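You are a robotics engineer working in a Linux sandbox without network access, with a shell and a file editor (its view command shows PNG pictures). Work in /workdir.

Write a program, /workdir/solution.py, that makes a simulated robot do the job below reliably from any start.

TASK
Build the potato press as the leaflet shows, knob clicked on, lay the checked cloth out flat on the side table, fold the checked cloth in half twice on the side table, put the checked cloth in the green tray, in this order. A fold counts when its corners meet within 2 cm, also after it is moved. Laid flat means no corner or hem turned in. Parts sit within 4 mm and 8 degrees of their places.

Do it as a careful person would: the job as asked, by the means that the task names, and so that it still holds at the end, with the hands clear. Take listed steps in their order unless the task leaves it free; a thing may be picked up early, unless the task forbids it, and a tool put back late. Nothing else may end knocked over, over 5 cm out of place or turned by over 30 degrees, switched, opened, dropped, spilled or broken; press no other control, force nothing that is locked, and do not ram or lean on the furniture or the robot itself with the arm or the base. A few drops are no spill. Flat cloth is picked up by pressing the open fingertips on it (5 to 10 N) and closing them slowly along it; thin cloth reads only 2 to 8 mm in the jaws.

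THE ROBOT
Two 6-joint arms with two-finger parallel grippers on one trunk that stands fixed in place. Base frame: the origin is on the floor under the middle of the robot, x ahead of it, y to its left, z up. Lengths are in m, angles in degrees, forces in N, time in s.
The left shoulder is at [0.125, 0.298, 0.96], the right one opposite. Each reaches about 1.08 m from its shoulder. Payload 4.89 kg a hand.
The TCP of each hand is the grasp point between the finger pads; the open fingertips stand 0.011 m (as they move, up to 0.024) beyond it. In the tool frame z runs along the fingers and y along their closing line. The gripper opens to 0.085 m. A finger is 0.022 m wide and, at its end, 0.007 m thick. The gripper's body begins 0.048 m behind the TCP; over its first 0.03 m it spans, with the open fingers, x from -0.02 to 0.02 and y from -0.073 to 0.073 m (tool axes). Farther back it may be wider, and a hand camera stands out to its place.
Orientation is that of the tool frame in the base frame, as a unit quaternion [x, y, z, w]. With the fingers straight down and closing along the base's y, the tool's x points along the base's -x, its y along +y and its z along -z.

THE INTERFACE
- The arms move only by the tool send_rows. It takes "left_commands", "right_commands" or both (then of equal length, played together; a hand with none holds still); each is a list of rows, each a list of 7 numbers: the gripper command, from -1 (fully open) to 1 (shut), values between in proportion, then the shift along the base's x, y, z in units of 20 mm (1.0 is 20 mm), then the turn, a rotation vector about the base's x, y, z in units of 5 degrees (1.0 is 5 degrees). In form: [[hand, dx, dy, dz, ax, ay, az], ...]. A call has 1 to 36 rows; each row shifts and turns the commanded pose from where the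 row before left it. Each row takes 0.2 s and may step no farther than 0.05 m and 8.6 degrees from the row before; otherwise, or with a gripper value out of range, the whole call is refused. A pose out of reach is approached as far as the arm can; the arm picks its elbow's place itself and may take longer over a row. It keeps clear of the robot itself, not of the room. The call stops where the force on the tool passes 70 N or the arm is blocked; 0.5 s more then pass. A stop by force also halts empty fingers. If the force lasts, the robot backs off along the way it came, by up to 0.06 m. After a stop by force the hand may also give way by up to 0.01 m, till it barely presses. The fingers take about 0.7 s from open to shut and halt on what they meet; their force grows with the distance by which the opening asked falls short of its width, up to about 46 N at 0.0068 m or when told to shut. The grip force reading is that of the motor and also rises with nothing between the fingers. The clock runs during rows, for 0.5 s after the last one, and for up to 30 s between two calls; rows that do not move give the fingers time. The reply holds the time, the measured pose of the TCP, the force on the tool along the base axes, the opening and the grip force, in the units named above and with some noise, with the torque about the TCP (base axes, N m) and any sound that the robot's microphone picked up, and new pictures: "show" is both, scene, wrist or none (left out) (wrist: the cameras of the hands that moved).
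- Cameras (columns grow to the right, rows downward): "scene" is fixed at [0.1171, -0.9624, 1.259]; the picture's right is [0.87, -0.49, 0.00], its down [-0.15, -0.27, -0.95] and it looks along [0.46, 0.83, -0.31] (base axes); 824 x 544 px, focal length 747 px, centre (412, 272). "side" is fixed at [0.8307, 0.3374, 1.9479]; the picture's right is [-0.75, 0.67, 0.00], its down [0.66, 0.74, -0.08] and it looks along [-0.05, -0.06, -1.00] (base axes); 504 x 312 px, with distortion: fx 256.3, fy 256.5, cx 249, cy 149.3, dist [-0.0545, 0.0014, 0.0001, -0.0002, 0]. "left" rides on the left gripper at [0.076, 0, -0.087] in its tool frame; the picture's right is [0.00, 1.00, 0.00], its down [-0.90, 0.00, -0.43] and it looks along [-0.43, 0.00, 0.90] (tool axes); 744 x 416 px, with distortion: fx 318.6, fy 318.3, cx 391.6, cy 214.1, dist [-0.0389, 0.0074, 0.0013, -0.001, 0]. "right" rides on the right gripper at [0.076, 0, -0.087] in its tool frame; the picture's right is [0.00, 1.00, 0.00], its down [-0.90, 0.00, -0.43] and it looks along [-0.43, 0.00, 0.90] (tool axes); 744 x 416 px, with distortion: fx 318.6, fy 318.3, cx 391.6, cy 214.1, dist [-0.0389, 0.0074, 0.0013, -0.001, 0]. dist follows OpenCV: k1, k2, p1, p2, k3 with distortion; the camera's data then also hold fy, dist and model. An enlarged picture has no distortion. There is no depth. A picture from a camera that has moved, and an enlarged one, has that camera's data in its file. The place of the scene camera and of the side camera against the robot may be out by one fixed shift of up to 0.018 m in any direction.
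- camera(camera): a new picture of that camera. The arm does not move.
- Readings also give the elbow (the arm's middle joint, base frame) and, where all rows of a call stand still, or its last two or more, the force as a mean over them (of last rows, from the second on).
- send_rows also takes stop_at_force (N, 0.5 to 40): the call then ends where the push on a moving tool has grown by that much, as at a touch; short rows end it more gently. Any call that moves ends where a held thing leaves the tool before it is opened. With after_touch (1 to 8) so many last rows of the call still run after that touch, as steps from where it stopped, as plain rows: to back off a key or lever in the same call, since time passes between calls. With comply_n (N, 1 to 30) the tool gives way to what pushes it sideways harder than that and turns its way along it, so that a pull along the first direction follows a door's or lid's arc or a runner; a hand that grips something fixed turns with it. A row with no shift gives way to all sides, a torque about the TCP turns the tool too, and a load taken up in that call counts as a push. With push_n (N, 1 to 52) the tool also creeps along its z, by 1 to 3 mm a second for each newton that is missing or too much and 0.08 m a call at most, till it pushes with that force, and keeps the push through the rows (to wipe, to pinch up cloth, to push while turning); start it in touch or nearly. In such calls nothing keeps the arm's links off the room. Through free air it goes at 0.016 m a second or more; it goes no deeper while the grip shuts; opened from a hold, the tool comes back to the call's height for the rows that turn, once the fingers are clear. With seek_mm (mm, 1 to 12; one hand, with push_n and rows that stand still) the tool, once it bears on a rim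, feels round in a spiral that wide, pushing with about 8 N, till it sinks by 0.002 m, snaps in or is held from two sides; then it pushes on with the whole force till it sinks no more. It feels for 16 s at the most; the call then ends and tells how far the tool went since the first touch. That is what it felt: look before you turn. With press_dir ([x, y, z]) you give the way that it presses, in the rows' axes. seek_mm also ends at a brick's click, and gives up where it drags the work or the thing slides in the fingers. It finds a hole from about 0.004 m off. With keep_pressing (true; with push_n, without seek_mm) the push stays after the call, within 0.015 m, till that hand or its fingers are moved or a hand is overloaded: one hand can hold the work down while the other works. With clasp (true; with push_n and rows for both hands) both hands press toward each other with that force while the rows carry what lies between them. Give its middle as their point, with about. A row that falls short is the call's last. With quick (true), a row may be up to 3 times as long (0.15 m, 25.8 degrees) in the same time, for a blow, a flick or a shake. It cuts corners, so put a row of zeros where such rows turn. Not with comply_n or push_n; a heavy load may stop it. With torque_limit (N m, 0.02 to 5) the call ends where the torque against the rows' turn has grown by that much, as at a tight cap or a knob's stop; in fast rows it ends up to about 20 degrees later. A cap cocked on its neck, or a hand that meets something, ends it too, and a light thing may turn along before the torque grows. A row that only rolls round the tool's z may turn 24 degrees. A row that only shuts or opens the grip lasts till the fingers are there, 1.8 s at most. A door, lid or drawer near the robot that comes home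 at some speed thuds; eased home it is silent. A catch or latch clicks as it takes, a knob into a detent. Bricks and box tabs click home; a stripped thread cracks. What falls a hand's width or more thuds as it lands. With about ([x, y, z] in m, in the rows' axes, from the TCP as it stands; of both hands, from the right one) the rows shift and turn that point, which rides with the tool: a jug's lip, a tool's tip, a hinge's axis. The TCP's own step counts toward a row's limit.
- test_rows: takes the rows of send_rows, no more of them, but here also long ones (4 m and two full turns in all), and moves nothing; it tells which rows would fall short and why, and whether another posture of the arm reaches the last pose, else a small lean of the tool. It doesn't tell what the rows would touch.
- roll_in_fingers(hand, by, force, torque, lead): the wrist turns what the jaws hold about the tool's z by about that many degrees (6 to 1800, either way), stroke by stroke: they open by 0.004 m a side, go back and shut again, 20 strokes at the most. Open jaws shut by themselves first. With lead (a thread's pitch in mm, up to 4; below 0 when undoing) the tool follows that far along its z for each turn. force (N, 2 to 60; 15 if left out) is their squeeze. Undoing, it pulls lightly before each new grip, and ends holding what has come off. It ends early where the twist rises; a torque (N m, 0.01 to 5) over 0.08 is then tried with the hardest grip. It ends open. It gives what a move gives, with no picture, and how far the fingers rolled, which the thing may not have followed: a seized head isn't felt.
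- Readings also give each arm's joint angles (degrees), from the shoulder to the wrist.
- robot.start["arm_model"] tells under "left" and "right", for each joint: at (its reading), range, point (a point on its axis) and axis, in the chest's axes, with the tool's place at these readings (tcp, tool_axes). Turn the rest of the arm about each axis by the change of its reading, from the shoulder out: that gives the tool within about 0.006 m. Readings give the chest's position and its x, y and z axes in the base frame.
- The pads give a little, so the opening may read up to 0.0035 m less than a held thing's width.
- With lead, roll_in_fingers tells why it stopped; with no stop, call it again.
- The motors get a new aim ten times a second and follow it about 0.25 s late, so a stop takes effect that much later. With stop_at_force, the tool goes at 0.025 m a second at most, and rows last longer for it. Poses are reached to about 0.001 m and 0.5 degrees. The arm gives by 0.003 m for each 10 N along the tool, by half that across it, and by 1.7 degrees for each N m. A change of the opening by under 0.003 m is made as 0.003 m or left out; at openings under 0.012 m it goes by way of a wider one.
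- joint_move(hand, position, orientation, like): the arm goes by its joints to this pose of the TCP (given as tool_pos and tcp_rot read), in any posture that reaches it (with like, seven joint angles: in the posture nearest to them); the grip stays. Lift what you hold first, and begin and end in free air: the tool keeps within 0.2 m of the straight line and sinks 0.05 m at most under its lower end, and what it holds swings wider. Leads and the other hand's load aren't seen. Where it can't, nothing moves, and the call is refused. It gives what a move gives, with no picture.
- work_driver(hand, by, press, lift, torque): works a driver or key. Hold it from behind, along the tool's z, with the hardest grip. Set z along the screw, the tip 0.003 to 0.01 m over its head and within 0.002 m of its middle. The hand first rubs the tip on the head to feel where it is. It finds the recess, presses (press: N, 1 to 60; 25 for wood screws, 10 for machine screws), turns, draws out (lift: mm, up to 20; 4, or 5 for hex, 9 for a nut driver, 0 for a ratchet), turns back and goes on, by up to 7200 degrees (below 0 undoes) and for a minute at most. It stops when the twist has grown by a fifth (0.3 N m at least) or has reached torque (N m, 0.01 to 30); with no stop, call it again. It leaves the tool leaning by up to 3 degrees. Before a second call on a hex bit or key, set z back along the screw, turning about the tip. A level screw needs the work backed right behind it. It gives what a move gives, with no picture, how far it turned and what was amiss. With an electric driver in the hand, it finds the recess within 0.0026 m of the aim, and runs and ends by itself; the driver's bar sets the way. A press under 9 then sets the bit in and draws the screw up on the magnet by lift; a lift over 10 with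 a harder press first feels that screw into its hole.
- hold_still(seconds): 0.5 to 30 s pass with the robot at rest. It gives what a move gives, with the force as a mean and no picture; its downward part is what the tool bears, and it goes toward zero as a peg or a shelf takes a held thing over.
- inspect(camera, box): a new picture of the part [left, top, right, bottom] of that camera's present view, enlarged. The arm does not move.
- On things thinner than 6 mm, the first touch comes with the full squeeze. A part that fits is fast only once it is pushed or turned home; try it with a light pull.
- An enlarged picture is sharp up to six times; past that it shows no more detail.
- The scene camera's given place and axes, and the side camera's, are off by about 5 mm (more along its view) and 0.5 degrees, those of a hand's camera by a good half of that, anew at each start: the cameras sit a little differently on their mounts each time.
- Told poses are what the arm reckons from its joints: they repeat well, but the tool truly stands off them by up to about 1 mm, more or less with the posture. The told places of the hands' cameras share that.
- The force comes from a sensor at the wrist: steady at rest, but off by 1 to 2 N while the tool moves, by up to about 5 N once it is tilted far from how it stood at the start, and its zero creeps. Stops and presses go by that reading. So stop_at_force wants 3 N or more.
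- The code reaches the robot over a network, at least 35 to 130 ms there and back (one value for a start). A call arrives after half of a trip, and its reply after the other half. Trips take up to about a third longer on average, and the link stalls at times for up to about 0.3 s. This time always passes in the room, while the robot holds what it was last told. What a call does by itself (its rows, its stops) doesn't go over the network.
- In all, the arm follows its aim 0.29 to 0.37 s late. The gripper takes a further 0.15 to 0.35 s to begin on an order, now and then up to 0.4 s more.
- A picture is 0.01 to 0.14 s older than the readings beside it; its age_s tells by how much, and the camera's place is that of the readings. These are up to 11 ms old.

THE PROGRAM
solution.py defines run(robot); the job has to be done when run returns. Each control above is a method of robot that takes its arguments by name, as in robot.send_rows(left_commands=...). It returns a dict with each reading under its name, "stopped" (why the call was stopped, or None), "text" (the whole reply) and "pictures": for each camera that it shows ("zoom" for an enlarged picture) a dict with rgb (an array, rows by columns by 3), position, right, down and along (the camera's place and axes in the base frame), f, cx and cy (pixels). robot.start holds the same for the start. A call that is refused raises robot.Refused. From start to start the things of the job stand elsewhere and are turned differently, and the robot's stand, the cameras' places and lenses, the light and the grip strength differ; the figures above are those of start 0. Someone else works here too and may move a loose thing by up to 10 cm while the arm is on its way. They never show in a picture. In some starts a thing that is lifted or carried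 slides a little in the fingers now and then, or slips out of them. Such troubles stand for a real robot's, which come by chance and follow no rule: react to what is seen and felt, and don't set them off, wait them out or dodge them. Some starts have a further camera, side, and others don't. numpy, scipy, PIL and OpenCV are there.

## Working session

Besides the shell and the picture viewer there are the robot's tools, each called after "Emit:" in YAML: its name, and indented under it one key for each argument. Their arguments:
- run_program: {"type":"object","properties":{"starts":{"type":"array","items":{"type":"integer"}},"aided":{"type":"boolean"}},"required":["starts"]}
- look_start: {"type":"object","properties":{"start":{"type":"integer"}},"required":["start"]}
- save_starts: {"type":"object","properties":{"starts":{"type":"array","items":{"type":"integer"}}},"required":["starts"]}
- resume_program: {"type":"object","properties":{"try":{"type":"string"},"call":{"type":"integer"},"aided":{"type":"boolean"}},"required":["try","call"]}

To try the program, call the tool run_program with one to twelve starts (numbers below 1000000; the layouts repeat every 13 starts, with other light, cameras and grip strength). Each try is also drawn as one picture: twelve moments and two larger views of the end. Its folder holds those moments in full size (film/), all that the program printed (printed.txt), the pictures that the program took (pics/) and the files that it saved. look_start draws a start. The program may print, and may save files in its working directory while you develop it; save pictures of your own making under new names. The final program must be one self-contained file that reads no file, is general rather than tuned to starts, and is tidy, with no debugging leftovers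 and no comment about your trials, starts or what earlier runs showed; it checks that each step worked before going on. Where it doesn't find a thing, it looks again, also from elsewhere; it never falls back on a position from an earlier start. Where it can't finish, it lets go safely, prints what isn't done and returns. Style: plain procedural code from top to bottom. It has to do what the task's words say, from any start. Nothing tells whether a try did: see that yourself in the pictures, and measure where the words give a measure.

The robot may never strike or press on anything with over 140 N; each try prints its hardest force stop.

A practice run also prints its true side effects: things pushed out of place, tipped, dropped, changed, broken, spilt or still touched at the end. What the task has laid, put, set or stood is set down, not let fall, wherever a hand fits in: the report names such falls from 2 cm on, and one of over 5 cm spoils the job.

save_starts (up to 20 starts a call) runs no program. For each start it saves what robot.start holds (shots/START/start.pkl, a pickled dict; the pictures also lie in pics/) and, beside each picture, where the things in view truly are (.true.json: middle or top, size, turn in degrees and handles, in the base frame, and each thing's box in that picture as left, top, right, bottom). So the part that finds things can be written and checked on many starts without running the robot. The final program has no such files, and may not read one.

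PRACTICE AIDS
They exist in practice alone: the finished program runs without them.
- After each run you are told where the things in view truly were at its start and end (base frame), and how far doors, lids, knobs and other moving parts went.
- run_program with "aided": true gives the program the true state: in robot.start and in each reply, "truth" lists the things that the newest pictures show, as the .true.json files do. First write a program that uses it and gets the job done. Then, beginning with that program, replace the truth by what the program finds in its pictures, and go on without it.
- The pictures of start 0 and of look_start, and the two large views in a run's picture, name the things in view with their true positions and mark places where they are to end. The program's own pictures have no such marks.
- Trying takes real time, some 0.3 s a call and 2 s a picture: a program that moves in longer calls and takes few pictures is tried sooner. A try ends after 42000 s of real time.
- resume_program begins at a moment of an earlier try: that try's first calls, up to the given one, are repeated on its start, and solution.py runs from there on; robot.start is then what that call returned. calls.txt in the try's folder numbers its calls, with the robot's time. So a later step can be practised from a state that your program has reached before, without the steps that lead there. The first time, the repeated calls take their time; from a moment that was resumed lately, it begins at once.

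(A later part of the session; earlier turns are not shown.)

```bash
cd /workdir; wc -l src/*.py; cat src/10_head.py; cat src/50_cloth.py
```

```text
   83 src/10_head.py
  131 src/20_vision.py
   89 src/25_flat_vision.py
  171 src/30_arms.py
  227 src/40_press.py
  393 src/50_cloth.py
   43 src/60_run.py
 1137 total
"""Build the potato press, spread the checked cloth, fold it twice and lay it in the green tray.

Lengths are in metres and angles in degrees, in the base frame. Poses are poses of the fingertips.
"""
import cv2
import numpy as np
from scipy.optimize import least_squares
from scipy.spatial.transform import Rotation

HANDS = ("left", "right")
SIDE = {"left": 1, "right": -1}
ACROSS = {"left": -90, "right": 90}  # yaws at which the fingers shut along x, the cameras outward
ARM_BASE = {"left": np.array([0.06, 0.42, 0.96]), "right": np.array([0.06, -0.42, 0.96])}
FINGERS_DOWN = Rotation.from_quat([0, 1, 0, 0])
TIP = 0.024            # how far the shut fingertips stand beyond the TCP
OPEN = 0.085           # widest opening of the fingers
TABLE = 0.74           # height of the side table
CLOTH = 0.333          # side of the cloth
OVERHANG = 0.021       # how far the cloth stands over the table's edge to be clamped
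LEAN = 58              # how far the fingers lean from upright to clamp it
FOLDED_HOLD = 0.056    # half the distance between the hands on the folded cloth
TRAY = 0.225           # outer side of the tray
RIM = 0.025            # height of the tray's rim
FLOOR = TABLE + 0.004  # height of the tray's floor

# How the round things look from above. rings: (height, radius) of the circles that make the outline;
# patch: radii between which the colour is taken; colour: see colours(); edge: weights of red, green
# and blue under which the thing is brighter than what lies round it; least: the likeness it must have.
PALE, DARK, RED, BRIGHT = (-1, 0, 1), (-1, 0, 0), (1, -1, 0), (0, 1, 0)
LOOKS = {
    "beaker": dict(rings=[(0.075, 0.0427)], patch=(0, 0.038), colour=(0.42, 0.18, -0.2), edge=PALE, least=0.4),
    "sieve": dict(rings=[(0.046, 0.047), (0.07, 0.0405)], patch=(0, 0.038), colour=(0.6, 0.22, -0.5), edge=PALE, least=0.45),
    "plunger": dict(rings=[(0.009, 0.036), (0.0, 0.036)], patch=(0.012, 0.031), colour=(0.55, 0.19, -1.2), edge=DARK, least=0.58),
    "lid": dict(rings=[(0.009, 0.043)], patch=(0.022, 0.04), colour=(0.62, 0.23, 0.45), edge=PALE, least=0.55),
    "knob": dict(rings=[(0.026, 0.02)], patch=(0, 0.015), colour=(-0.7, -0.9, -0.9), edge=RED, least=0.62),
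    "filled sieve": dict(rings=[(0.046, 0.047), (0.07, 0.0405)], patch=(0, 0.038), colour=(0.46, 0.15, -1.75), edge=PALE, least=0.45),
    "pin": dict(rings=[(0.098, 0.005)], edge=BRIGHT),
}

# The parts in the leaflet's order. top, grip: heights of its top and of the fingertips on it; opening,
# width: of the fingers before and after they shut; rise: how much higher it sits in the press than on
# the table; onto: what the press looks like before, with the rise and the top of that.
PARTS = {
    "sieve": dict(top=0.07, grip=0.042, opening=0.085, width=0.0805, rise=0.03, onto=("beaker", 0.0, 0.075)),
    "plunger": dict(top=0.098, grip=0.06, opening=0.04, width=0.0177, rise=0.033, onto=("sieve", 0.03, 0.1)),
    "lid": dict(top=0.022, grip=0.0115, opening=0.05, width=0.0347, rise=0.094, onto=("filled sieve", 0.03, 0.131)),
    "knob": dict(top=0.03, grip=0.008, opening=0.058, width=0.0397, rise=0.119, onto=("lid", 0.094, 0.131)),
}
ABOVE_PRESS = TABLE + 0.165  # the fingertips pass over everything at this height
ATTEMPTS = 4                 # how often the cloth is spread and folded afresh at most
ROUNDS = 16                  # how often the cloth is taken up at most to get it flat
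STEPS = ("build the press", "lay the cloth flat", "fold it twice", "put it in the tray")
LOOKOUTS = ((0.73, 0.5), (0.76, 0.15), (0.84, 0.62), (0.76, -0.1), (0.9, 0.35))

state = {}


class Failed(Exception):
    """A step did not work."""


# ---------------------------------------------------------------- geometry

def unit(v):
    return np.asarray(v, float) / np.linalg.norm(v)


def heading(v):
    return float(np.degrees(np.arctan2(v[1], v[0])))


def along(angle):
    return np.stack([np.cos(np.radians(angle)), np.sin(np.radians(angle))], -1)


def wrap(angle, period=360):
    return (angle + period / 2) % period - period / 2


def distance(a, b):
    return float(np.linalg.norm(np.subtract(a, b)))


# ---------------------------------------------------------------- the cloth

def note_tray(middle, angle):
    """Note the tray's middle, the heading of its sides, and the y that its leftmost part has."""
    state["tray"], state["tray heading"] = middle, angle
    state["tray side"] = middle[1] + (TRAY / 2 - 0.015) * np.abs(along(angle)).sum() + 0.015


def find_tray():
    park("right")
    note_tray(*search("green tray", tray_in, ((0.74, 0.0), (0.7, -0.1), (0.8, 0.1)) + LOOKOUTS))


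def near_tray(place, margin):
    offsets = along(state["tray heading"] + np.array([0, 90])) @ (place - state["tray"])
    return np.linalg.norm(np.maximum(np.abs(offsets) - TRAY / 2, 0)) < margin


def find_cloth(y):
    """Look for the cloth, first about this y, then closely from straight above it."""
    def recognise(picture):
        cloth, tray = cloth_in(picture), tray_in(picture)
        if tray and distance(tray[0], state["tray"]) > 0.015:
            note_tray(*tray)
        return cloth["hem"] if cloth["area"] > 0.01 else None

    park("right")
    hem = search("cloth", recognise, ((state["edge"] + 0.12, y),) + LOOKOUTS)
    middle, size = (hem.min(0) + hem.max(0)) / 2, np.ptp(hem, axis=0).max()
    point = np.array([hem[:, 0].min() + 0.09, middle[1], TABLE + max(0.25, 1.45 * size - 0.111)])
    while spare_reach("left", point, FINGERS_DOWN) < 0.012:
        point[0] -= 0.01
    move({"left": [(point, FINGERS_DOWN)]})
    cloth = cloth_in(look(middle, TABLE, size / 2 + 0.05))
    if cloth["area"] < 0.01:
        raise Failed("the cloth is not where it was")
    return cloth


def over_cloth(hand, place, height, yaw, give=None):
    """A pose over the cloth. Raised on the left side, the right hand leans so that the left arm passes it."""
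    lean = np.interp(place[1], (0.15, 0.27), (0, 20)) * np.interp(height, (0.03, 0.1), (0, 1)) if hand == "right" else 0
    return pose(hand, place, TABLE + height, yaw, lean, 90, give)


def reach_over(spots, bite):
    """Bring the open fingertips close over the cloth. spots: place and yaw by hand."""
    paths = {}
    for hand, (place, yaw) in spots.items():
        outward = yaw if abs(wrap(yaw - heading(place - ARM_BASE[hand][:2]))) < 90 else yaw + 180
        heights = (0.12 if tip(hand)[2] > TABLE + 0.06 else 0.032, 0.032)
        paths[hand] = [over_cloth(hand, place, height, yaw, outward) for height in heights]
    move({hand: path[:1] for hand, path in paths.items()}, opening=bite)
    move({hand: path[1:] for hand, path in paths.items()}, step=0.023)


def set_on_table(hands):
    move({hand: shifted(hand, [0, 0, TABLE + 0.005 - tip(hand)[2]]) for hand in hands}, step=0.005, stop_at_force=12)
    if any(tip(hand)[2] > TABLE + 0.018 for hand in hands):
        raise Failed("the fingers met something over the cloth")


def pinch(hands, bite):
    """Press the open fingertips on the cloth, shut them slowly along it, and lift what they have gathered."""
    set_on_table(hands)
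    set_fingers(hands, [bite, bite, *np.arange(bite - 0.005, 0.0115, -0.005), 0, 0, 0], push_n=7, press_dir=[0, 0, -1])
    move({hand: shifted(hand, [0, 0, 0.02]) for hand in hands}, step=0.02)
    set_fingers(hands, [0.0])


def holds(hand, thinnest=0.0009, thickest=0.02):
    return thinnest < width(hand) < thickest


def check_cloth_held(hands, thinnest=0.0009, thickest=0.02):
    if not all(holds(hand, thinnest, thickest) for hand in hands):
        raise Failed("the cloth is not in the fingers as it should be")


def release(hands, opening=0.04):
    set_fingers(hands, [opening])
    move({hand: shifted(hand, [0, 0, 0.012], [0, 0, 0.03], [0, 0, 0.08]) for hand in hands})


def give_up_hold():
    """Lay whatever the fingers still hold of the cloth on the table, and let go of it."""
    hands = [hand for hand in HANDS if state["opening"][hand] == 0]
    if not hands:
        return
    places = np.array([tip(hand) for hand in hands])
    if places[:, 2].max() > TABLE + 0.06 and any(holds(hand) for hand in hands):
        ahead, sideways = state["edge"] + 0.32 - places[:, 0].max(), state["tray side"] + 0.2 - places[:, 1].mean()
        try:
            move({hand: [over_cloth(hand, tip(hand)[:2] + shift, height, yaw_of(hand))
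                         for shift, height in (((ahead / 2, sideways), 0.13), ((ahead, sideways), 0.02))] for hand in hands})
        except Failed:
            pass
    release(hands)


def take_tip(hand, place, inward, yaw):
    """Pinch a tip of the crumpled cloth; after a miss, farther in and with a wider bite."""
    for inset, bite in ((0.016, 0.04), (0.028, 0.055), (0.042, 0.055)):
        reach_over({hand: (place + inset * inward, yaw)}, bite)
        pinch([hand], bite)
        if holds(hand):
            return
    check_cloth_held([hand])


def draw_out(cloth, by):
    """Draw the cloth's left tip further to the left; where there is no room for that, draw its right tip near."""
    place = outmost_tip(cloth, 100)
    goal = place + by * along(80 if place[0] < state["edge"] + 0.28 else 110)
    if goal[1] > state["tray side"] + 0.45:
        place, goal = outmost_tip(cloth, -135), np.array([state["edge"] + 0.1, state["tray side"] + 0.07])
    inward = unit(cloth["middle"] - place)
    take_tip("left", place, inward, wrap(heading(inward) + 90, 180))
    move({"left": [pose("left", goal + tip("left")[:2] - place, TABLE + 0.008, yaw_of("left"))]}, step=0.02)
    release(["left"])


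def fetch_from_tray(cloth):
    """Pinch the cloth where it is nearest to the tray's middle, and lay it on the table."""
    places = np.vstack([cloth["middle"], cloth["hem"] + 0.2 * (cloth["middle"] - cloth["hem"])])
    place = places[np.argmin(np.linalg.norm(places - state["tray"], axis=1))]
    park("left")
    take_tip("right", place, unit(state["tray"] + 0.001 - place), 45)
    move({"right": [over_cloth("right", place, 0.3, 45)]})
    give_up_hold()


def take_tips(cloth):
    """Pinch the tips that stick out of the crumpled cloth to the left and toward the robot.

    Gives the yaws at which they hang untwisted, or None if one had first to be drawn out.
    """
    left = outmost_tip(cloth, 100)
    right = outmost_tip(cloth, 157, away_from=left)
    if near_tray(left, 0.035):
        return fetch_from_tray(cloth)
    if distance(left, right) < 0.165 or near_tray(right, 0.035) or right[0] > state["edge"] + 0.28:
        return draw_out(cloth, max(0.215 - distance(left, right), 0.05))
    inward, across = unit(cloth["middle"] - left), unit((cloth["middle"] - right) * [1, 0.5])
    yaw = wrap(heading(inward) + 90, 180)
    take_tip("left", left, inward, yaw)
    take_tip("right", right, across, (heading(across) + 35) / 2)
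    return {"left": wrap(yaw - 70 - heading(inward)), "right": 50}


def slide(spots, goals, opening):
    """Press the fingertips on the cloth and slide it through some goals. spots, goals: place and yaw by hand."""
    reach_over(spots, opening)
    set_on_table(list(spots))
    set_fingers(list(spots), [opening] * (10 if opening else 5), push_n=6, press_dir=[0, 0, -1])
    move({hand: [pose(hand, place, tip(hand)[2], yaw) for place, yaw in goals[hand]] for hand in spots},
         step=0.015, push_n=6, press_dir=[0, 0, -1])
    move({hand: shifted(hand, [0, 0, 0.04]) for hand in spots}, step=0.025)


def turn_round(cloth, by):
    """Turn the cloth on the table under the open fingers, clear of the tray."""
    middle = np.array([state["edge"] + 0.15, state["tray side"] + 0.25])
    back = np.array([state["edge"] + 0.2, state["tray side"] + 0.21])
    slide({"left": (cloth["middle"], -by / 2)}, {"left": [(middle, -by / 2), (middle, 0), (middle, by / 2), (back, by / 2)]}, 0.065)


def abreast(way, half, toe=0):
    """Poses of both hands side by side, toed in by an angle. way: their middle, height, lean and heading."""
    return {hand: [(np.append(middle + SIDE[hand] * half * along(toward + 90), TABLE + z),
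                    leant(Rotation.from_euler("z", toward - 90 * SIDE[hand], degrees=True) * FINGERS_DOWN, lean, toward)
                    * Rotation.from_euler("y", -toe, degrees=True))
                   for middle, z, lean, toward in way] for hand in HANDS}


def clamp(y, half, toe=0):
    """Lift what overhangs the table's edge on the lower finger of each hand, and shut the upper finger on it."""
    def lower_finger(opening, *way):
        """Poses at which the lower fingertip is at these places, from the edge."""
        drawn_back = np.interp(opening, (0.035, 0.05, OPEN), (0, 0.002, 0.013))
        middles = np.array(way) + drawn_back * along(LEAN - 90) + opening / 2 * along(LEAN)
        edge = state["edge"] - 0.011 * np.sin(np.radians(toe))
        return abreast([((edge + x, y), z, LEAN, 0) for x, z in middles], half, toe)

    move(lower_finger(0.064, (-0.03, 0.05), (-0.046, 0.015), (-0.046, -0.034), (-0.004, -0.034)), step=0.025, opening=0.064)
    probe("clamp0")
    move(lower_finger(0.064, (-0.004, -0.005)), step=0.012)
    for opening in (0.046, 0.028, 0.013):
        move(lower_finger(opening, (-0.003, -0.002)), step=0.005, opening=opening)
    set_fingers(HANDS, [0.0])
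    probe("clamp1")


def loosen():
    """Open the leant fingers just enough to draw them off the cloth, the lower ones staying at their height."""
    opening = max(map(width, HANDS)) + 0.012
    move({hand: shifted(hand, *[[0, 0, 0.004]] * 3) for hand in HANDS}, opening=opening)


def take_corners(left, right):
    """Slide the near corners a little over the table's edge and clamp them there, which leaves no crease."""
    hem, half = heading(left - right), distance(left, right) / 2
    y = state["tray side"] + 0.2
    inward = 0.047 * along(hem - 90)
    spots = {"left": (left - 0.04 * along(hem) + inward, hem - 180), "right": (right + 0.04 * along(hem) + inward, hem)}
    middle = (spots["left"][0] + spots["right"][0]) / 2
    goals = {hand: [] for hand in HANDS}
    for share in (0.33, 0.67, 1.0):
        place, angle = middle + share * ([state["edge"] + 0.047 - OVERHANG, y] - middle), hem + share * (90 - hem)
        for hand in HANDS:
            goals[hand].append((place + SIDE[hand] * (half - 0.04) * along(angle), angle - 90 - 90 * SIDE[hand]))
    slide(spots, goals, 0.0)
    clamp(y, half - 0.013)
    check_cloth_held(HANDS, 0.0004)
    return ACROSS


def side_by_side(y, half, way, yaws=ACROSS):
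    """Poses of both hands on either side of a y. way: x beyond the table's edge, and height."""
    return {hand: [pose(hand, (state["edge"] + x, y + SIDE[hand] * half), TABLE + z, yaws[hand]) for x, z in way] for hand in HANDS}


def hang_up(y, half, yaws=ACROSS):
    """Lift the cloth till it hangs free before the table."""
    lift = {hand: [over_cloth(hand, tip(hand)[:2] - [0.02, 0], 0.16, yaws[hand])] for hand in HANDS}
    move({hand: lift[hand] + path for hand, path in side_by_side(y, half, ((0.025, 0.34), (-0.055, 0.32)), yaws).items()})
    check_cloth_held(HANDS, 0.0004)


def spread(yaws):
    """Hang the cloth before the table, stretch it, draw it up over the edge and let its corners fall flat."""
    half = np.clip(distance(tip("left"), tip("right")) / 2 - 0.01, 0.095, 0.145 if yaws == ACROSS else 0.13)
    y = state["tray side"] + 0.03 + CLOTH / 2
    hang_up(y, half, yaws)
    taut = move({hand: shifted(hand, [0, SIDE[hand] * (0.16 - half), 0]) for hand in HANDS}, step=0.005, stop_at_force=4)
    check_cloth_held(HANDS, 0.0004)
    half = (tip("left")[1] - tip("right")[1]) / 2 - 0.001 * taut
    y = min(y, state["tray side"] + 0.075 + half)
    end = 0.305 if half > 0.14 else 0.315
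    move(side_by_side(y, half, ((-0.045, 0.11), (0.045, 0.065), (end - 0.05, 0.065), (end, 0.06)), yaws))
    check_cloth_held(HANDS, 0.0004)
    creeping = [(end + 0.005 * row, 0.06 - 0.001 * row) for row in range(1, 7)]
    move(side_by_side(y, half, creeping + [(end + 0.045, 0.06), (end + 0.045, 0.1)], yaws), opening=0.02)


def lies_square(cloth, corners):
    """Whether the cloth shows its whole size, and lies where it can be folded."""
    return (cloth["area"] > 0.955 * CLOTH ** 2 and np.abs(sides_of(corners) - CLOTH - 0.002).max() < 0.014
            and corner_gaps(cloth, corners).max() < 0.012 and abs(corners[0, 0] - corners[1, 0]) < 0.06
            and corners[:, 0].min() > state["edge"] - 0.002 and 0.008 < corners[:2, 0].mean() - state["edge"] < 0.06
            and corners[:, 1].min() < state["tray side"] + 0.08 and not near_tray((corners[0] + corners[3]) / 2, 0.005))


def lay_flat():
    """Spread the cloth out till nothing is turned in. Gives its corners.

    Each round turns the cloth over, and the table's edge opens what is turned under at its trailing hem.
    Where two rounds have not helped, the cloth is turned so that its other hems come to trail.
    """
    trouble, in_vain = "the cloth does not come flat", 0
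    for _ in range(ROUNDS):
        try:
            make_room()
            cloth = find_cloth(state["tray side"] + 0.19)
            share = cloth["area"] / CLOTH ** 2
            if share > 0.9 and lies_square(cloth, corners := corners_of(cloth)):
                return corners
            left, right = outmost_tip(cloth, 135), outmost_tip(cloth, -135)
            whole = sides_of(corners_of(cloth)) > CLOTH - 0.014
            if share > 0.7 and (in_vain >= 2 or whole[1::2].all() and not whole[::2].any()):
                turn_round(cloth, 180 if whole[::2].all() and not whole[1::2].any() else 90)
                in_vain = 0
            elif share < 0.42 or in_vain >= 3 or distance(left, right) < 0.2 or right[0] > state["edge"] + 0.2:
                if yaws := take_tips(cloth):
                    spread(yaws)
                in_vain = 0
            else:
                in_vain += 1
                spread(take_corners(left, right))
        except Failed as reason:
            trouble = reason
            give_up_hold()
    raise Failed(trouble)


def fold_once(corners):
    """Lift the cloth by the middles of its near and far hems and lay it down doubled. Gives the strip's corners."""
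    near, far = corners[:2].mean(0), corners[2:].mean(0)
    inward = unit(far - near)
    move({"left": [pose("left", far, TABLE + 0.2, 0)]})
    reach_over({"left": (far - 0.016 * inward, heading(corners[2] - corners[3]) - 90),
                "right": (near + 0.015 * inward, heading(corners[1] - corners[0]) - 90)}, 0.05)
    pinch(HANDS, 0.05)
    check_cloth_held(HANDS, thickest=0.0045)
    side, half = state["tray side"], distance(tip("left"), tip("right")) / 2
    move({hand: [over_cloth(hand, tip(hand)[:2], 0.08, yaw_of(hand))] for hand in HANDS}, step=0.03)
    way = ((0.21, 0.18), (0.31, 0.18), (0.32, 0.155), (0.27, 0.125), (0.22, 0.08), (0.16, 0.035), (0.11, 0.015), (0.06, 0.008))
    move({hand: [over_cloth(hand, (state["edge"] - OVERHANG + CLOTH / 2 + SIDE[hand] * half, side + y), z, 0) for y, z in way]
          for hand in HANDS}, step=0.03)
    check_cloth_held(HANDS)
    release(HANDS)

    cloth = find_cloth(side + 0.12)
    corners = corners_of(cloth)
    if np.abs(sides_of(corners) - [0.17, 0.316, 0.17, 0.316]).max() > 0.014:
        raise Failed("the corners of the first fold do not meet")
    return corners


def clamp_folded(left_side, toe=0):
    """Clamp the folded cloth at its open left corner and a little short of its right one, where the fold is bulky.

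    Gives the y between the hands.
    """
    y = left_side - 0.015 - FOLDED_HOLD
    move({"left": [pose("left", (state["edge"] + 0.1, left_side + 0.03), TABLE + 0.2, -90)]}, opening=0.064)
    move(abreast([((state["edge"] + 0.07, y), 0.14, 25, 0)], FOLDED_HOLD, toe), opening=0.064)
    clamp(y, FOLDED_HOLD, toe)
    check_cloth_held(HANDS, 0.0012)
    return y


def fold_again(corners):
    """Take the strip by its overhanging end, draw it up over the edge and lay that end back on the other.

    Gives the y of the folded cloth's left side.
    """
    edge, half, y = state["edge"], FOLDED_HOLD, state["tray side"] + 0.14
    clamp_folded(corners[1, 1])
    free = corners[2:, 0].mean() - (tip("left")[0] + tip("right")[0]) / 2
    hang_up(y, half)
    probe("f2hang")
    end = free - OVERHANG - 0.014
    move(side_by_side(y, half, ((-0.045, 0.11), (0.045, 0.06), (end - 0.06, 0.035), (end, 0.02))))
    probe("f2drawn")
    move(side_by_side(y, half, ((0.272, 0.05), (0.245, 0.09), (0.2, 0.12), (0.15, 0.13))), step=0.025)

    hem = cloth_in(look())["hem"]
    lower_end = hem[(hem[:, 0] > edge + 0.004) & (hem[:, 0] < edge + 0.025), 1]
    aside = np.max(lower_end, initial=-1) - (y + half + 0.015)
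    probe("f2top", aside)
    if abs(aside) > 0.04:
        raise Failed("the strip's other end does not lie at the edge")
    back = np.array([edge - OVERHANG + CLOTH + 0.008 - free, y + aside])
    toward = 1.5 * heading((free, -aside))
    way = ((0.08, 0.11, 30), (0.035, 0.07, 50), (0.008, 0.03, LEAN), (0.0, 0.012, LEAN))
    move(abreast([(back + x * along(toward), z, lean, toward) for x, z, lean in way], half), step=0.02)
    check_cloth_held(HANDS, 0.0012)
    probe("f2laid")
    loosen()
    move(abreast([(back - [0.028, 0], 0.025, LEAN, 0)], half + 0.012), step=0.01)
    move(abreast([(back - [0.028, 0], 0.06, 55, 0), (back + [0.08, 0], 0.17, 10, 0)], half + 0.03), step=0.03)

    corners = corners_of(find_cloth(y))
    if np.abs(sides_of(corners) - [0.172, 0.146, 0.17, 0.146]).max() > second_tolerance():
        raise Failed("the corners of the second fold do not meet")
    return corners[1, 1]


def second_tolerance():
    return 0.03


def put_in_tray(left_side):
    """Take the folded cloth by the corners that overhang the table and draw it over the far rim into the tray."""
    half, toe = FOLDED_HOLD, 20
    find_tray()
    toward = wrap(state["tray heading"] - 10, 90) + 10
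    tray = state["tray"] + 0.014 * along(toward + 90)
    y = clamp_folded(left_side, toe)
    move(abreast([((state["edge"] + 0.02, y), 0.05, LEAN, 0), ((state["edge"] + 0.1, y), 0.19, 55, 0),
                  (tray + 0.125 * along(toward), 0.19, 58, toward)], half, toe))
    check_cloth_held(HANDS, 0.002)
    probe("carry")
    way = ((0.125, 0.148, 58), (0.08, 0.135, 55), (0.04, 0.11, 50), (0.005, 0.075, 46), (-0.02, 0.045, 43), (-0.04, 0.025, 41), (-0.05, 0.016, 40))
    move(abreast([(tray + ahead * along(toward), z, lean, toward) for ahead, z, lean in way], half, toe), step=0.025)
    check_cloth_held(HANDS, 0.002)
    probe("intray")
    loosen()
    backward = np.append(-np.sin(np.radians(40)) * along(toward), np.cos(np.radians(40)))
    move({hand: shifted(hand, *np.outer([0.015, 0.035, 0.09], backward)) for hand in HANDS}, step=0.03)
    move({hand: [pose(hand, tip(hand)[:2] + [-0.03, 0.05 * SIDE[hand]], ABOVE_PRESS, -45 * SIDE[hand])] for hand in HANDS})

    cloth = find_cloth(tray[1])
    corners = corners_of(cloth)
    if not near_tray(cloth["middle"], 0.001) or np.abs(sides_of(corners) - 0.17).max() > 0.018:
        raise Failed("the cloth does not lie folded in the tray")


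def probe(name, *values):
    pass
```

```bash
cd /workdir; cat src/30_arms.py; cat src/60_run.py; cat dev/build.sh; cat dev/x_res.py; cat dev/x_half.py; cat dev/wrap.py
```

```text
# ---------------------------------------------------------------- arms

def turn_of(hand):
    return Rotation.from_quat(state["now"][hand + "_tcp_rot"])


def tcp(hand):
    return np.array(state["now"][hand + "_tool_pos"], float)


def tip(hand):
    return tcp(hand) + turn_of(hand).apply([0, 0, TIP])


def width(hand):
    return state["now"][hand + "_grip_width"]


def yaw_of(hand):
    return heading(turn_of(hand).apply([0, 1, 0])) - 90


def leant(turn, lean, toward):
    """A turn of the hand, leant so that the fingers point toward a heading."""
    return Rotation.from_rotvec(lean * np.append(along(toward - 90), 0), degrees=True) * turn


def spare_reach(hand, point, turn):
    """How much farther the arm could stretch with its fingertips at this pose."""
    fingers = turn.apply([0, 0, 1])
    wrist = point - (0.242 + TIP) * fingers - ARM_BASE[hand]
    swing = heading(wrist) + SIDE[hand] * np.degrees(np.arcsin(0.134 / np.hypot(*wrist[:2])))
    across = np.append(along(swing + 90), 0)
    forearm_end = wrist - 0.1 * unit(np.cross(fingers, across))
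    return 0.816 - np.linalg.norm(forearm_end - (forearm_end @ across) * across)


def pose(hand, xy, z, yaw, lean=0.0, toward=0.0, give=None):
    """Fingertips at a place, turned by yaw and leant toward a heading.

    Where the arm needs it to reach, the hand leans further: away from the arm's base, or toward `give`.
    """
    point = np.array([xy[0], xy[1], z], float)
    turn = leant(Rotation.from_euler("z", yaw, degrees=True) * FINGERS_DOWN, lean, toward)
    give = heading(point - ARM_BASE[hand]) if give is None else give
    more = next((angle for angle in range(0, 44, 2) if spare_reach(hand, point, leant(turn, angle, give)) > 0.012), 44)
    return point, leant(turn, more, give)


def shifted(hand, *shifts):
    """Poses that lie by these shifts from the hand's present one."""
    return [(tip(hand) + shift, turn_of(hand)) for shift in shifts]


def grip_command(opening):
    return float(np.clip(1 - 2 * opening / OPEN, -1, 1))


def call(control, **arguments):
    try:
        return getattr(state["robot"], control)(**arguments)
    except state["robot"].Refused as refusal:
        raise Failed(refusal)


def send(rows, **options):
    """Play rows for one hand or both. Tells whether a touch that was asked for ended them."""
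    count = len(next(iter(rows.values())))
    for first in range(0, count, 36):
        state["now"] = call("send_rows", **{hand + "_commands": rows[hand][first:first + 36] for hand in rows}, **options)
        stopped = state["now"]["stopped"]
        if stopped and "stop_at_force" in options and "asked" in stopped:
            return True
        if stopped and "left the tool" in stopped:
            break
        if stopped:
            raise Failed(stopped)
    return False


def drawn_in(hand, point, turn):
    """A place on the way, drawn toward the arm's base if it is out of reach."""
    missing = max(0.004 - spare_reach(hand, point, turn), 0)
    return point - missing * np.append(unit((point - ARM_BASE[hand])[:2]), 0)


def move(paths, step=0.04, opening=None, **options):
    """Take hands through lists of poses, together. Tells whether a touch that was asked for ended the way."""
    if opening is not None:
        state["opening"].update(dict.fromkeys(paths, opening))
    tracks = {hand: [(tip(hand), turn_of(hand))] for hand in paths}
    for goals in zip(*paths.values()):
        starts = [track[-1] for track in tracks.values()]
        shifts = [goal[0] - start[0] for start, goal in zip(starts, goals)]
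        swings = [(goal[1] * start[1].inv()).as_rotvec() for start, goal in zip(starts, goals)]
        count = 1 + int(max(np.linalg.norm(shifts, axis=1).max() / step, np.linalg.norm(swings, axis=1).max() / np.radians(8)))
        for hand, start, shift, swing in zip(paths, starts, shifts, swings):
            for share in np.arange(1, count + 1) / count:
                turn = Rotation.from_rotvec(share * swing) * start[1]
                tracks[hand].append((drawn_in(hand, start[0] + share * shift, turn), turn))
    rows = {hand: [] for hand in paths}
    for hand, track in tracks.items():
        for (point, turn), (next_point, next_turn) in zip(track, track[1:]):
            shift = next_point - point - next_turn.apply([0, 0, TIP]) + turn.apply([0, 0, TIP])
            swing = (next_turn * turn.inv()).as_rotvec(degrees=True)
            rows[hand].append([grip_command(state["opening"][hand]), *(shift / 0.02).tolist(), *(swing / 5).tolist()])
    if send(rows, **options):
        return True
    if any(distance(tip(hand), path[-1][0]) > 0.028 for hand, path in paths.items()):
        raise Failed(state["now"]["stopped"] or "an arm fell short of its aim")
    return False


def set_fingers(hands, openings, **options):
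    """Take the fingers through some openings, a row each, while the hands stay."""
    state["opening"].update(dict.fromkeys(hands, openings[-1]))
    send({hand: [[grip_command(opening)] + [0.0] * 6 for opening in openings] for hand in hands}, **options)


def press_down(hands, force, rows, **options):
    set_fingers(hands, [0.0] * rows, push_n=force, press_dir=[0, 0, -1], **options)


def raise_hands(hands):
    """Raise empty hands till they pass over everything."""
    low = [hand for hand in hands if tip(hand)[2] < ABOVE_PRESS - 0.005]
    if low:
        move({hand: [pose(hand, tip(hand)[:2], ABOVE_PRESS, yaw_of(hand))] for hand in low})


def park(hand):
    """Take a hand back from the table, out of the other's way."""
    place = (0.55, -0.3) if hand == "right" else (0.55, 0.5)
    if distance(tip(hand)[:2], place) > 0.01:
        raise_hands([hand])
        move({hand: [pose(hand, place, TABLE + 0.25, 0)]}, opening=OPEN)


def look(middle=None, z=TABLE, half=None):
    """A picture from the left hand's camera: all of it, or enlarged round a place."""
    if middle is None:
        picture = call("camera", camera="left")["pictures"]["left"]
    else:
        first, turn, point = state["camera"]
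        change = turn_of("left") * turn.inv()
        camera = dict(first, position=tcp("left") + change.apply(first["position"] - point),
                      **{axis: change.apply(first[axis]) for axis in ("right", "down", "along")})
        pixel = project(camera, middle, z)
        size = half * camera["f"] / ((np.append(middle, z) - camera["position"]) @ camera["along"])
        box = np.clip([pixel - size, pixel + size], 0, first["rgb"].shape[1::-1])
        picture = call("inspect", camera="left", box=box.astype(int).ravel().tolist())["pictures"]["zoom"]
    return remounted(picture, state["mount"])


def look_over(middle, z, yaw, ahead, depth, half, opening=None):
    """Bring the left camera `depth` above a place and `ahead` before it, and take an enlarged picture."""
    move({"left": [pose("left", middle + (0.076 - ahead) * along(yaw), z + depth - 0.111, yaw)]}, opening=opening)
    return look(middle, z, half)


def search(what, recognise, lookouts):
    """Look from one place after another until something is recognised in the picture."""
    raise_hands(["left"])
    for place in lookouts:
        move({"left": [pose("left", place, TABLE + 0.39, 0)]}, opening=OPEN)
        found = recognise(look())
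        if found is not None:
            return found
    raise Failed(f"the {what} is not to be seen")


# ---------------------------------------------------------------- the job

def begin(robot):
    state.update({"robot": robot, "now": robot.start, "mount": np.zeros(6), "opening": dict.fromkeys(HANDS, OPEN),
                  "press": None, "axis": None, "ruled out": [], "taken from": None})
    state["camera"] = call("camera", camera="left")["pictures"]["left"], turn_of("left"), tcp("left")
    park("right")


def clear_hands():
    for hand in reversed(HANDS):
        try:
            give_up_hold()
            park(hand)
        except Failed as reason:
            print(f"The {hand} hand is not parked:", reason)


def run(robot):
    done = 0
    try:
        begin(robot)
        build_press()
        done = 1
        state["edge"] = search("table's edge", front_edge, ((0.72, 0.1),) + LOOKOUTS)
        find_tray()
        for attempts_left in reversed(range(ATTEMPTS)):
            done = 1
            corners = lay_flat()
            try:
                done = 2
                y = fold_again(fold_once(corners))
                done = 3
                put_in_tray(y)
                break
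            except Failed:
                if not attempts_left:
                    raise
                give_up_hold()
        print("Done:", ", ".join(STEPS))
    except Failed as reason:
        print("Not done:", ", ".join(STEPS[done:]), f"({reason})")
    clear_hands()
#!/bin/bash
# build.sh            -> final ; build.sh dev [extra.py] -> with logging proxy
cd /workdir
if [ "$1" = dev ]; then cat src/*.py dev/wrap.py $2 > solution.py; else cat src/*.py > solution.py; fi
python -m py_compile solution.py && rm -rf __pycache__ && wc -l solution.py
SAVED = {
95: {'tray': [0.8882, -0.0595], 'heading': 83.3, 'press': [0.7825, 0.6432], 'mount': [-0.00065, 5e-05, -0.00165, 0.00578, -0.00029, -0.00473], 'edge': 0.5939},
}
PROBES = dict(f2top=(), f2hang=('right',), f2drawn=('left',), f2laid=('left',), clamp0=('right',), clamp1=('right',), carry=('left',), intray=('left',))
def experiment(robot):
    restore(robot, SAVED[startno()])
    try:
        d = np.array([state['edge'] - OVERHANG - 0.618, 0])
        spots = {'right': (np.array([0.68, 0.113]), 0), 'left': (np.array([0.9, 0.115]), 0)}
        move({'left': [pose('left', (0.9, 0.115), TABLE + .2, 0)]})
        slide(spots, {h: [(spots[h][0] + d, 0)] for h in HANDS}, 0.0)
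        put_in_tray(fold_again(corners_of(find_cloth(state["tray side"] + 0.12))))
    except Failed as e:
        print(e); give_up_hold(); find_cloth(0.2)
ROUNDS = 9
ATTEMPTS = 1
def arches(): return ((0.006, 0.025), (0.012, 0.025)) if startno() % 2 else ((0.014, 0.045), (0.014, 0.02))


# ================================================================ dev only: logging proxy
import pickle as _pk, sys as _sys, os as _os, traceback as _tb, functools as _ft, warnings as _w
_D = dict(n=0, truth=None, depth=0, calls=0)
def log(*a):
    with open('log.txt', 'a') as f: f.write(' '.join(str(x) for x in a) + '\n')
def _r(v, k=1000): return str((np.array(v, float) * k).round().astype(int).tolist()).replace(' ', '')
def startno(): return int(_os.getcwd().split('start')[-1].split('_')[0])
def _true(name):
    for t in _D['truth'] or []:
        if t['name'] == name: return t
def _who():
    f = _sys._getframe(2); out = []
    while f and f.f_code.co_name != '_solution_run':
        if not f.f_code.co_name.startswith(('_', '<')): out.append(f.f_code.co_name)
        f = f.f_back
    return out
def _cloth(tag):
    t = _true('checked cloth')
    if t and 'own_corners' in t: log('CLOTH', tag, t.get('lies_open'), _r(np.array(t['own_corners']) - [0, 0, .74]))
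class _Proxy:
    def __init__(s, r): s._r = r; s.start = r.start; s.Refused = r.Refused
    def __getattr__(s, k):
        fn = getattr(s._r, k)
        def _call(**kw):
            r = fn(**kw); who = _who(); _D['calls'] += 1
            if k in ('camera', 'inspect'):
                _D['truth'] = r.get('truth'); _D['n'] += 1
                p = list(r['pictures'].values())[0]
                tag = _D.pop('tag', None) or '-'.join([w for w in who if w not in ('look', 'look_over', 'search', 'run', 'call')][:2]).replace('_', '')+('Z' if k == 'inspect' else '')
                _pk.dump(dict(p, truth=r.get('truth'), mount=state.get('mount'), edge=state.get('edge'), now={a: b for a, b in state['now'].items() if a not in ('pictures', 'truth', 'text')}), open(f"p{_D['n']:03d}_{tag}.pkl", 'wb'))
                log('  pic', _D['n'], tag, 'call', _D['calls'])
                if 'findcloth' in tag and k == 'inspect': _cloth(tag)
            elif k == 'send_rows':
                hs = [h for h in HANDS if h + '_commands' in kw]
                odd = [l[:150] for l in r['text'].split('\n') if 'reach' in l or 'short' in l or 'meet' in l or 'heard' in l or 'felt' in l]
                log('  %.1f #%d' % (r['clock'], _D['calls']), '/'.join([w for w in who if w not in ('send', 'move', 'run', 'call')][:3]), len(kw[hs[0] + '_commands']),
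                    *['%s %s F%s w%.1f' % (h[0], _r(np.array(r[h + '_tool_pos']) + Rotation.from_quat(r[h + '_tcp_rot']).apply([0, 0, TIP])), _r(r[h + '_force'], 1), 1000 * r[h + '_grip_width']) for h in hs],
                    ('STOP ' + r['stopped'][:110]) if r['stopped'] else '', ('ODD ' + str(odd)) if odd else '')
            return r
        return _call
def _trace(name, show=lambda v: ''):
    fn = globals()[name]
    @_ft.wraps(fn)
    def _w(*a, **k):
        try: v = fn(*a, **k)
        except Failed as e: log('FAIL', name, [x for x in a if isinstance(x, str)], e); raise
        log('OK', name, [x for x in a if isinstance(x, str)], show(v)); return v
    globals()[name] = _w
def _f(v): return np.round(v, 4).tolist() if v is not None else None
for _n in ('take', 'put_on', 'sits_in_press', 'aim_at_press', 'click', 'lies_square', 'corners_of', 'corner_gaps', 'sides_of', 'front_edge', 'outmost_tip'): _trace(_n, lambda v: _f(np.array(v, float)) if v is not None else '')
for _n in ('build_press', 'make_room', 'lay_flat', 'fold_once', 'fold_again', 'put_in_tray', 'take_tips', 'take_corners', 'turn_round', 'clamp', 'draw_out', 'fetch_from_tray', 'undo_pinch', 'spread', 'pinch', 'give_up_hold', 'put_back'):
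    if _n in globals(): _trace(_n)
_trace('outline', lambda v: (_f(v[0]), round(v[1], 2))); _trace('spot', lambda v: (_f(v[0]), round(v[1], 2)))
_trace('mount_error', lambda v: (_f(v[0]), round(v[1], 5))); _trace('tray_in', lambda v: v and (_f(v[0]), round(v[1], 1)))
_trace('cloth_in', lambda v: round(v['area'] / CLOTH ** 2, 3))
def probe(name, *values):
    if values: log('VALUE', name, _r(values))
    for cam in PROBES.get(name, ()):
        _D['tag'] = name + cam[0]
        if cam == 'scene':
            if 'scene' not in _D: _D['scene'] = state['robot']._r.camera(camera='scene')['pictures']['scene']; _D['calls'] += 1
            c = _D['scene']; m = np.mean([tip(h) for h in HANDS if state['opening'][h] < 0.06] or [tip('right')], 0); m[2] = max(0.76, m[2] - 0.06); u = project(c, m[:2] + [0.04, 0], m[2]); s = 0.18 * c['f'] / ((m - c['position']) @ c['along'])
            b = np.clip([u - [s, .6 * s], u + [s, .6 * s]], 0, c['rgb'].shape[1::-1]).astype(int).ravel().tolist()
            if b[2] > b[0] + 20 and b[3] > b[1] + 20: state['robot'].inspect(camera='scene', box=b)
            else: state['robot'].camera(camera='scene')
        else: state['robot'].camera(camera=cam)
    if name in PROBES: _cloth(name)
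PROBES = dict(arched=('left',), f2hang=('left',), clamp0=('left',), clamp1=('left',), carry=('scene',), intray=('left',))
def restore(robot, d):
    state.update({"robot": robot, "now": robot.start, "opening": {h: (OPEN if robot.start[h + '_grip_width'] > .02 else 0.0) for h in HANDS}, "axis": None, "ruled out": [], "taken from": None,
                  "mount": np.array(d['mount']), "press": np.array(d['press']), "edge": d['edge']})
    state["camera"] = call("camera", camera="left")["pictures"]["left"], turn_of("left"), tcp("left")
    note_tray(np.array(d['tray']), d['heading']); state['one ridge'] = d.get('ridge', .0023)
_solution_run = run
def run(robot):
    try: (globals().get('experiment') or _solution_run)(_Proxy(robot))
    except Exception: log('CRASH', _tb.format_exc()); print('CRASH', _tb.format_exc()[-120:])
    log('END', state['now']['clock'])
```

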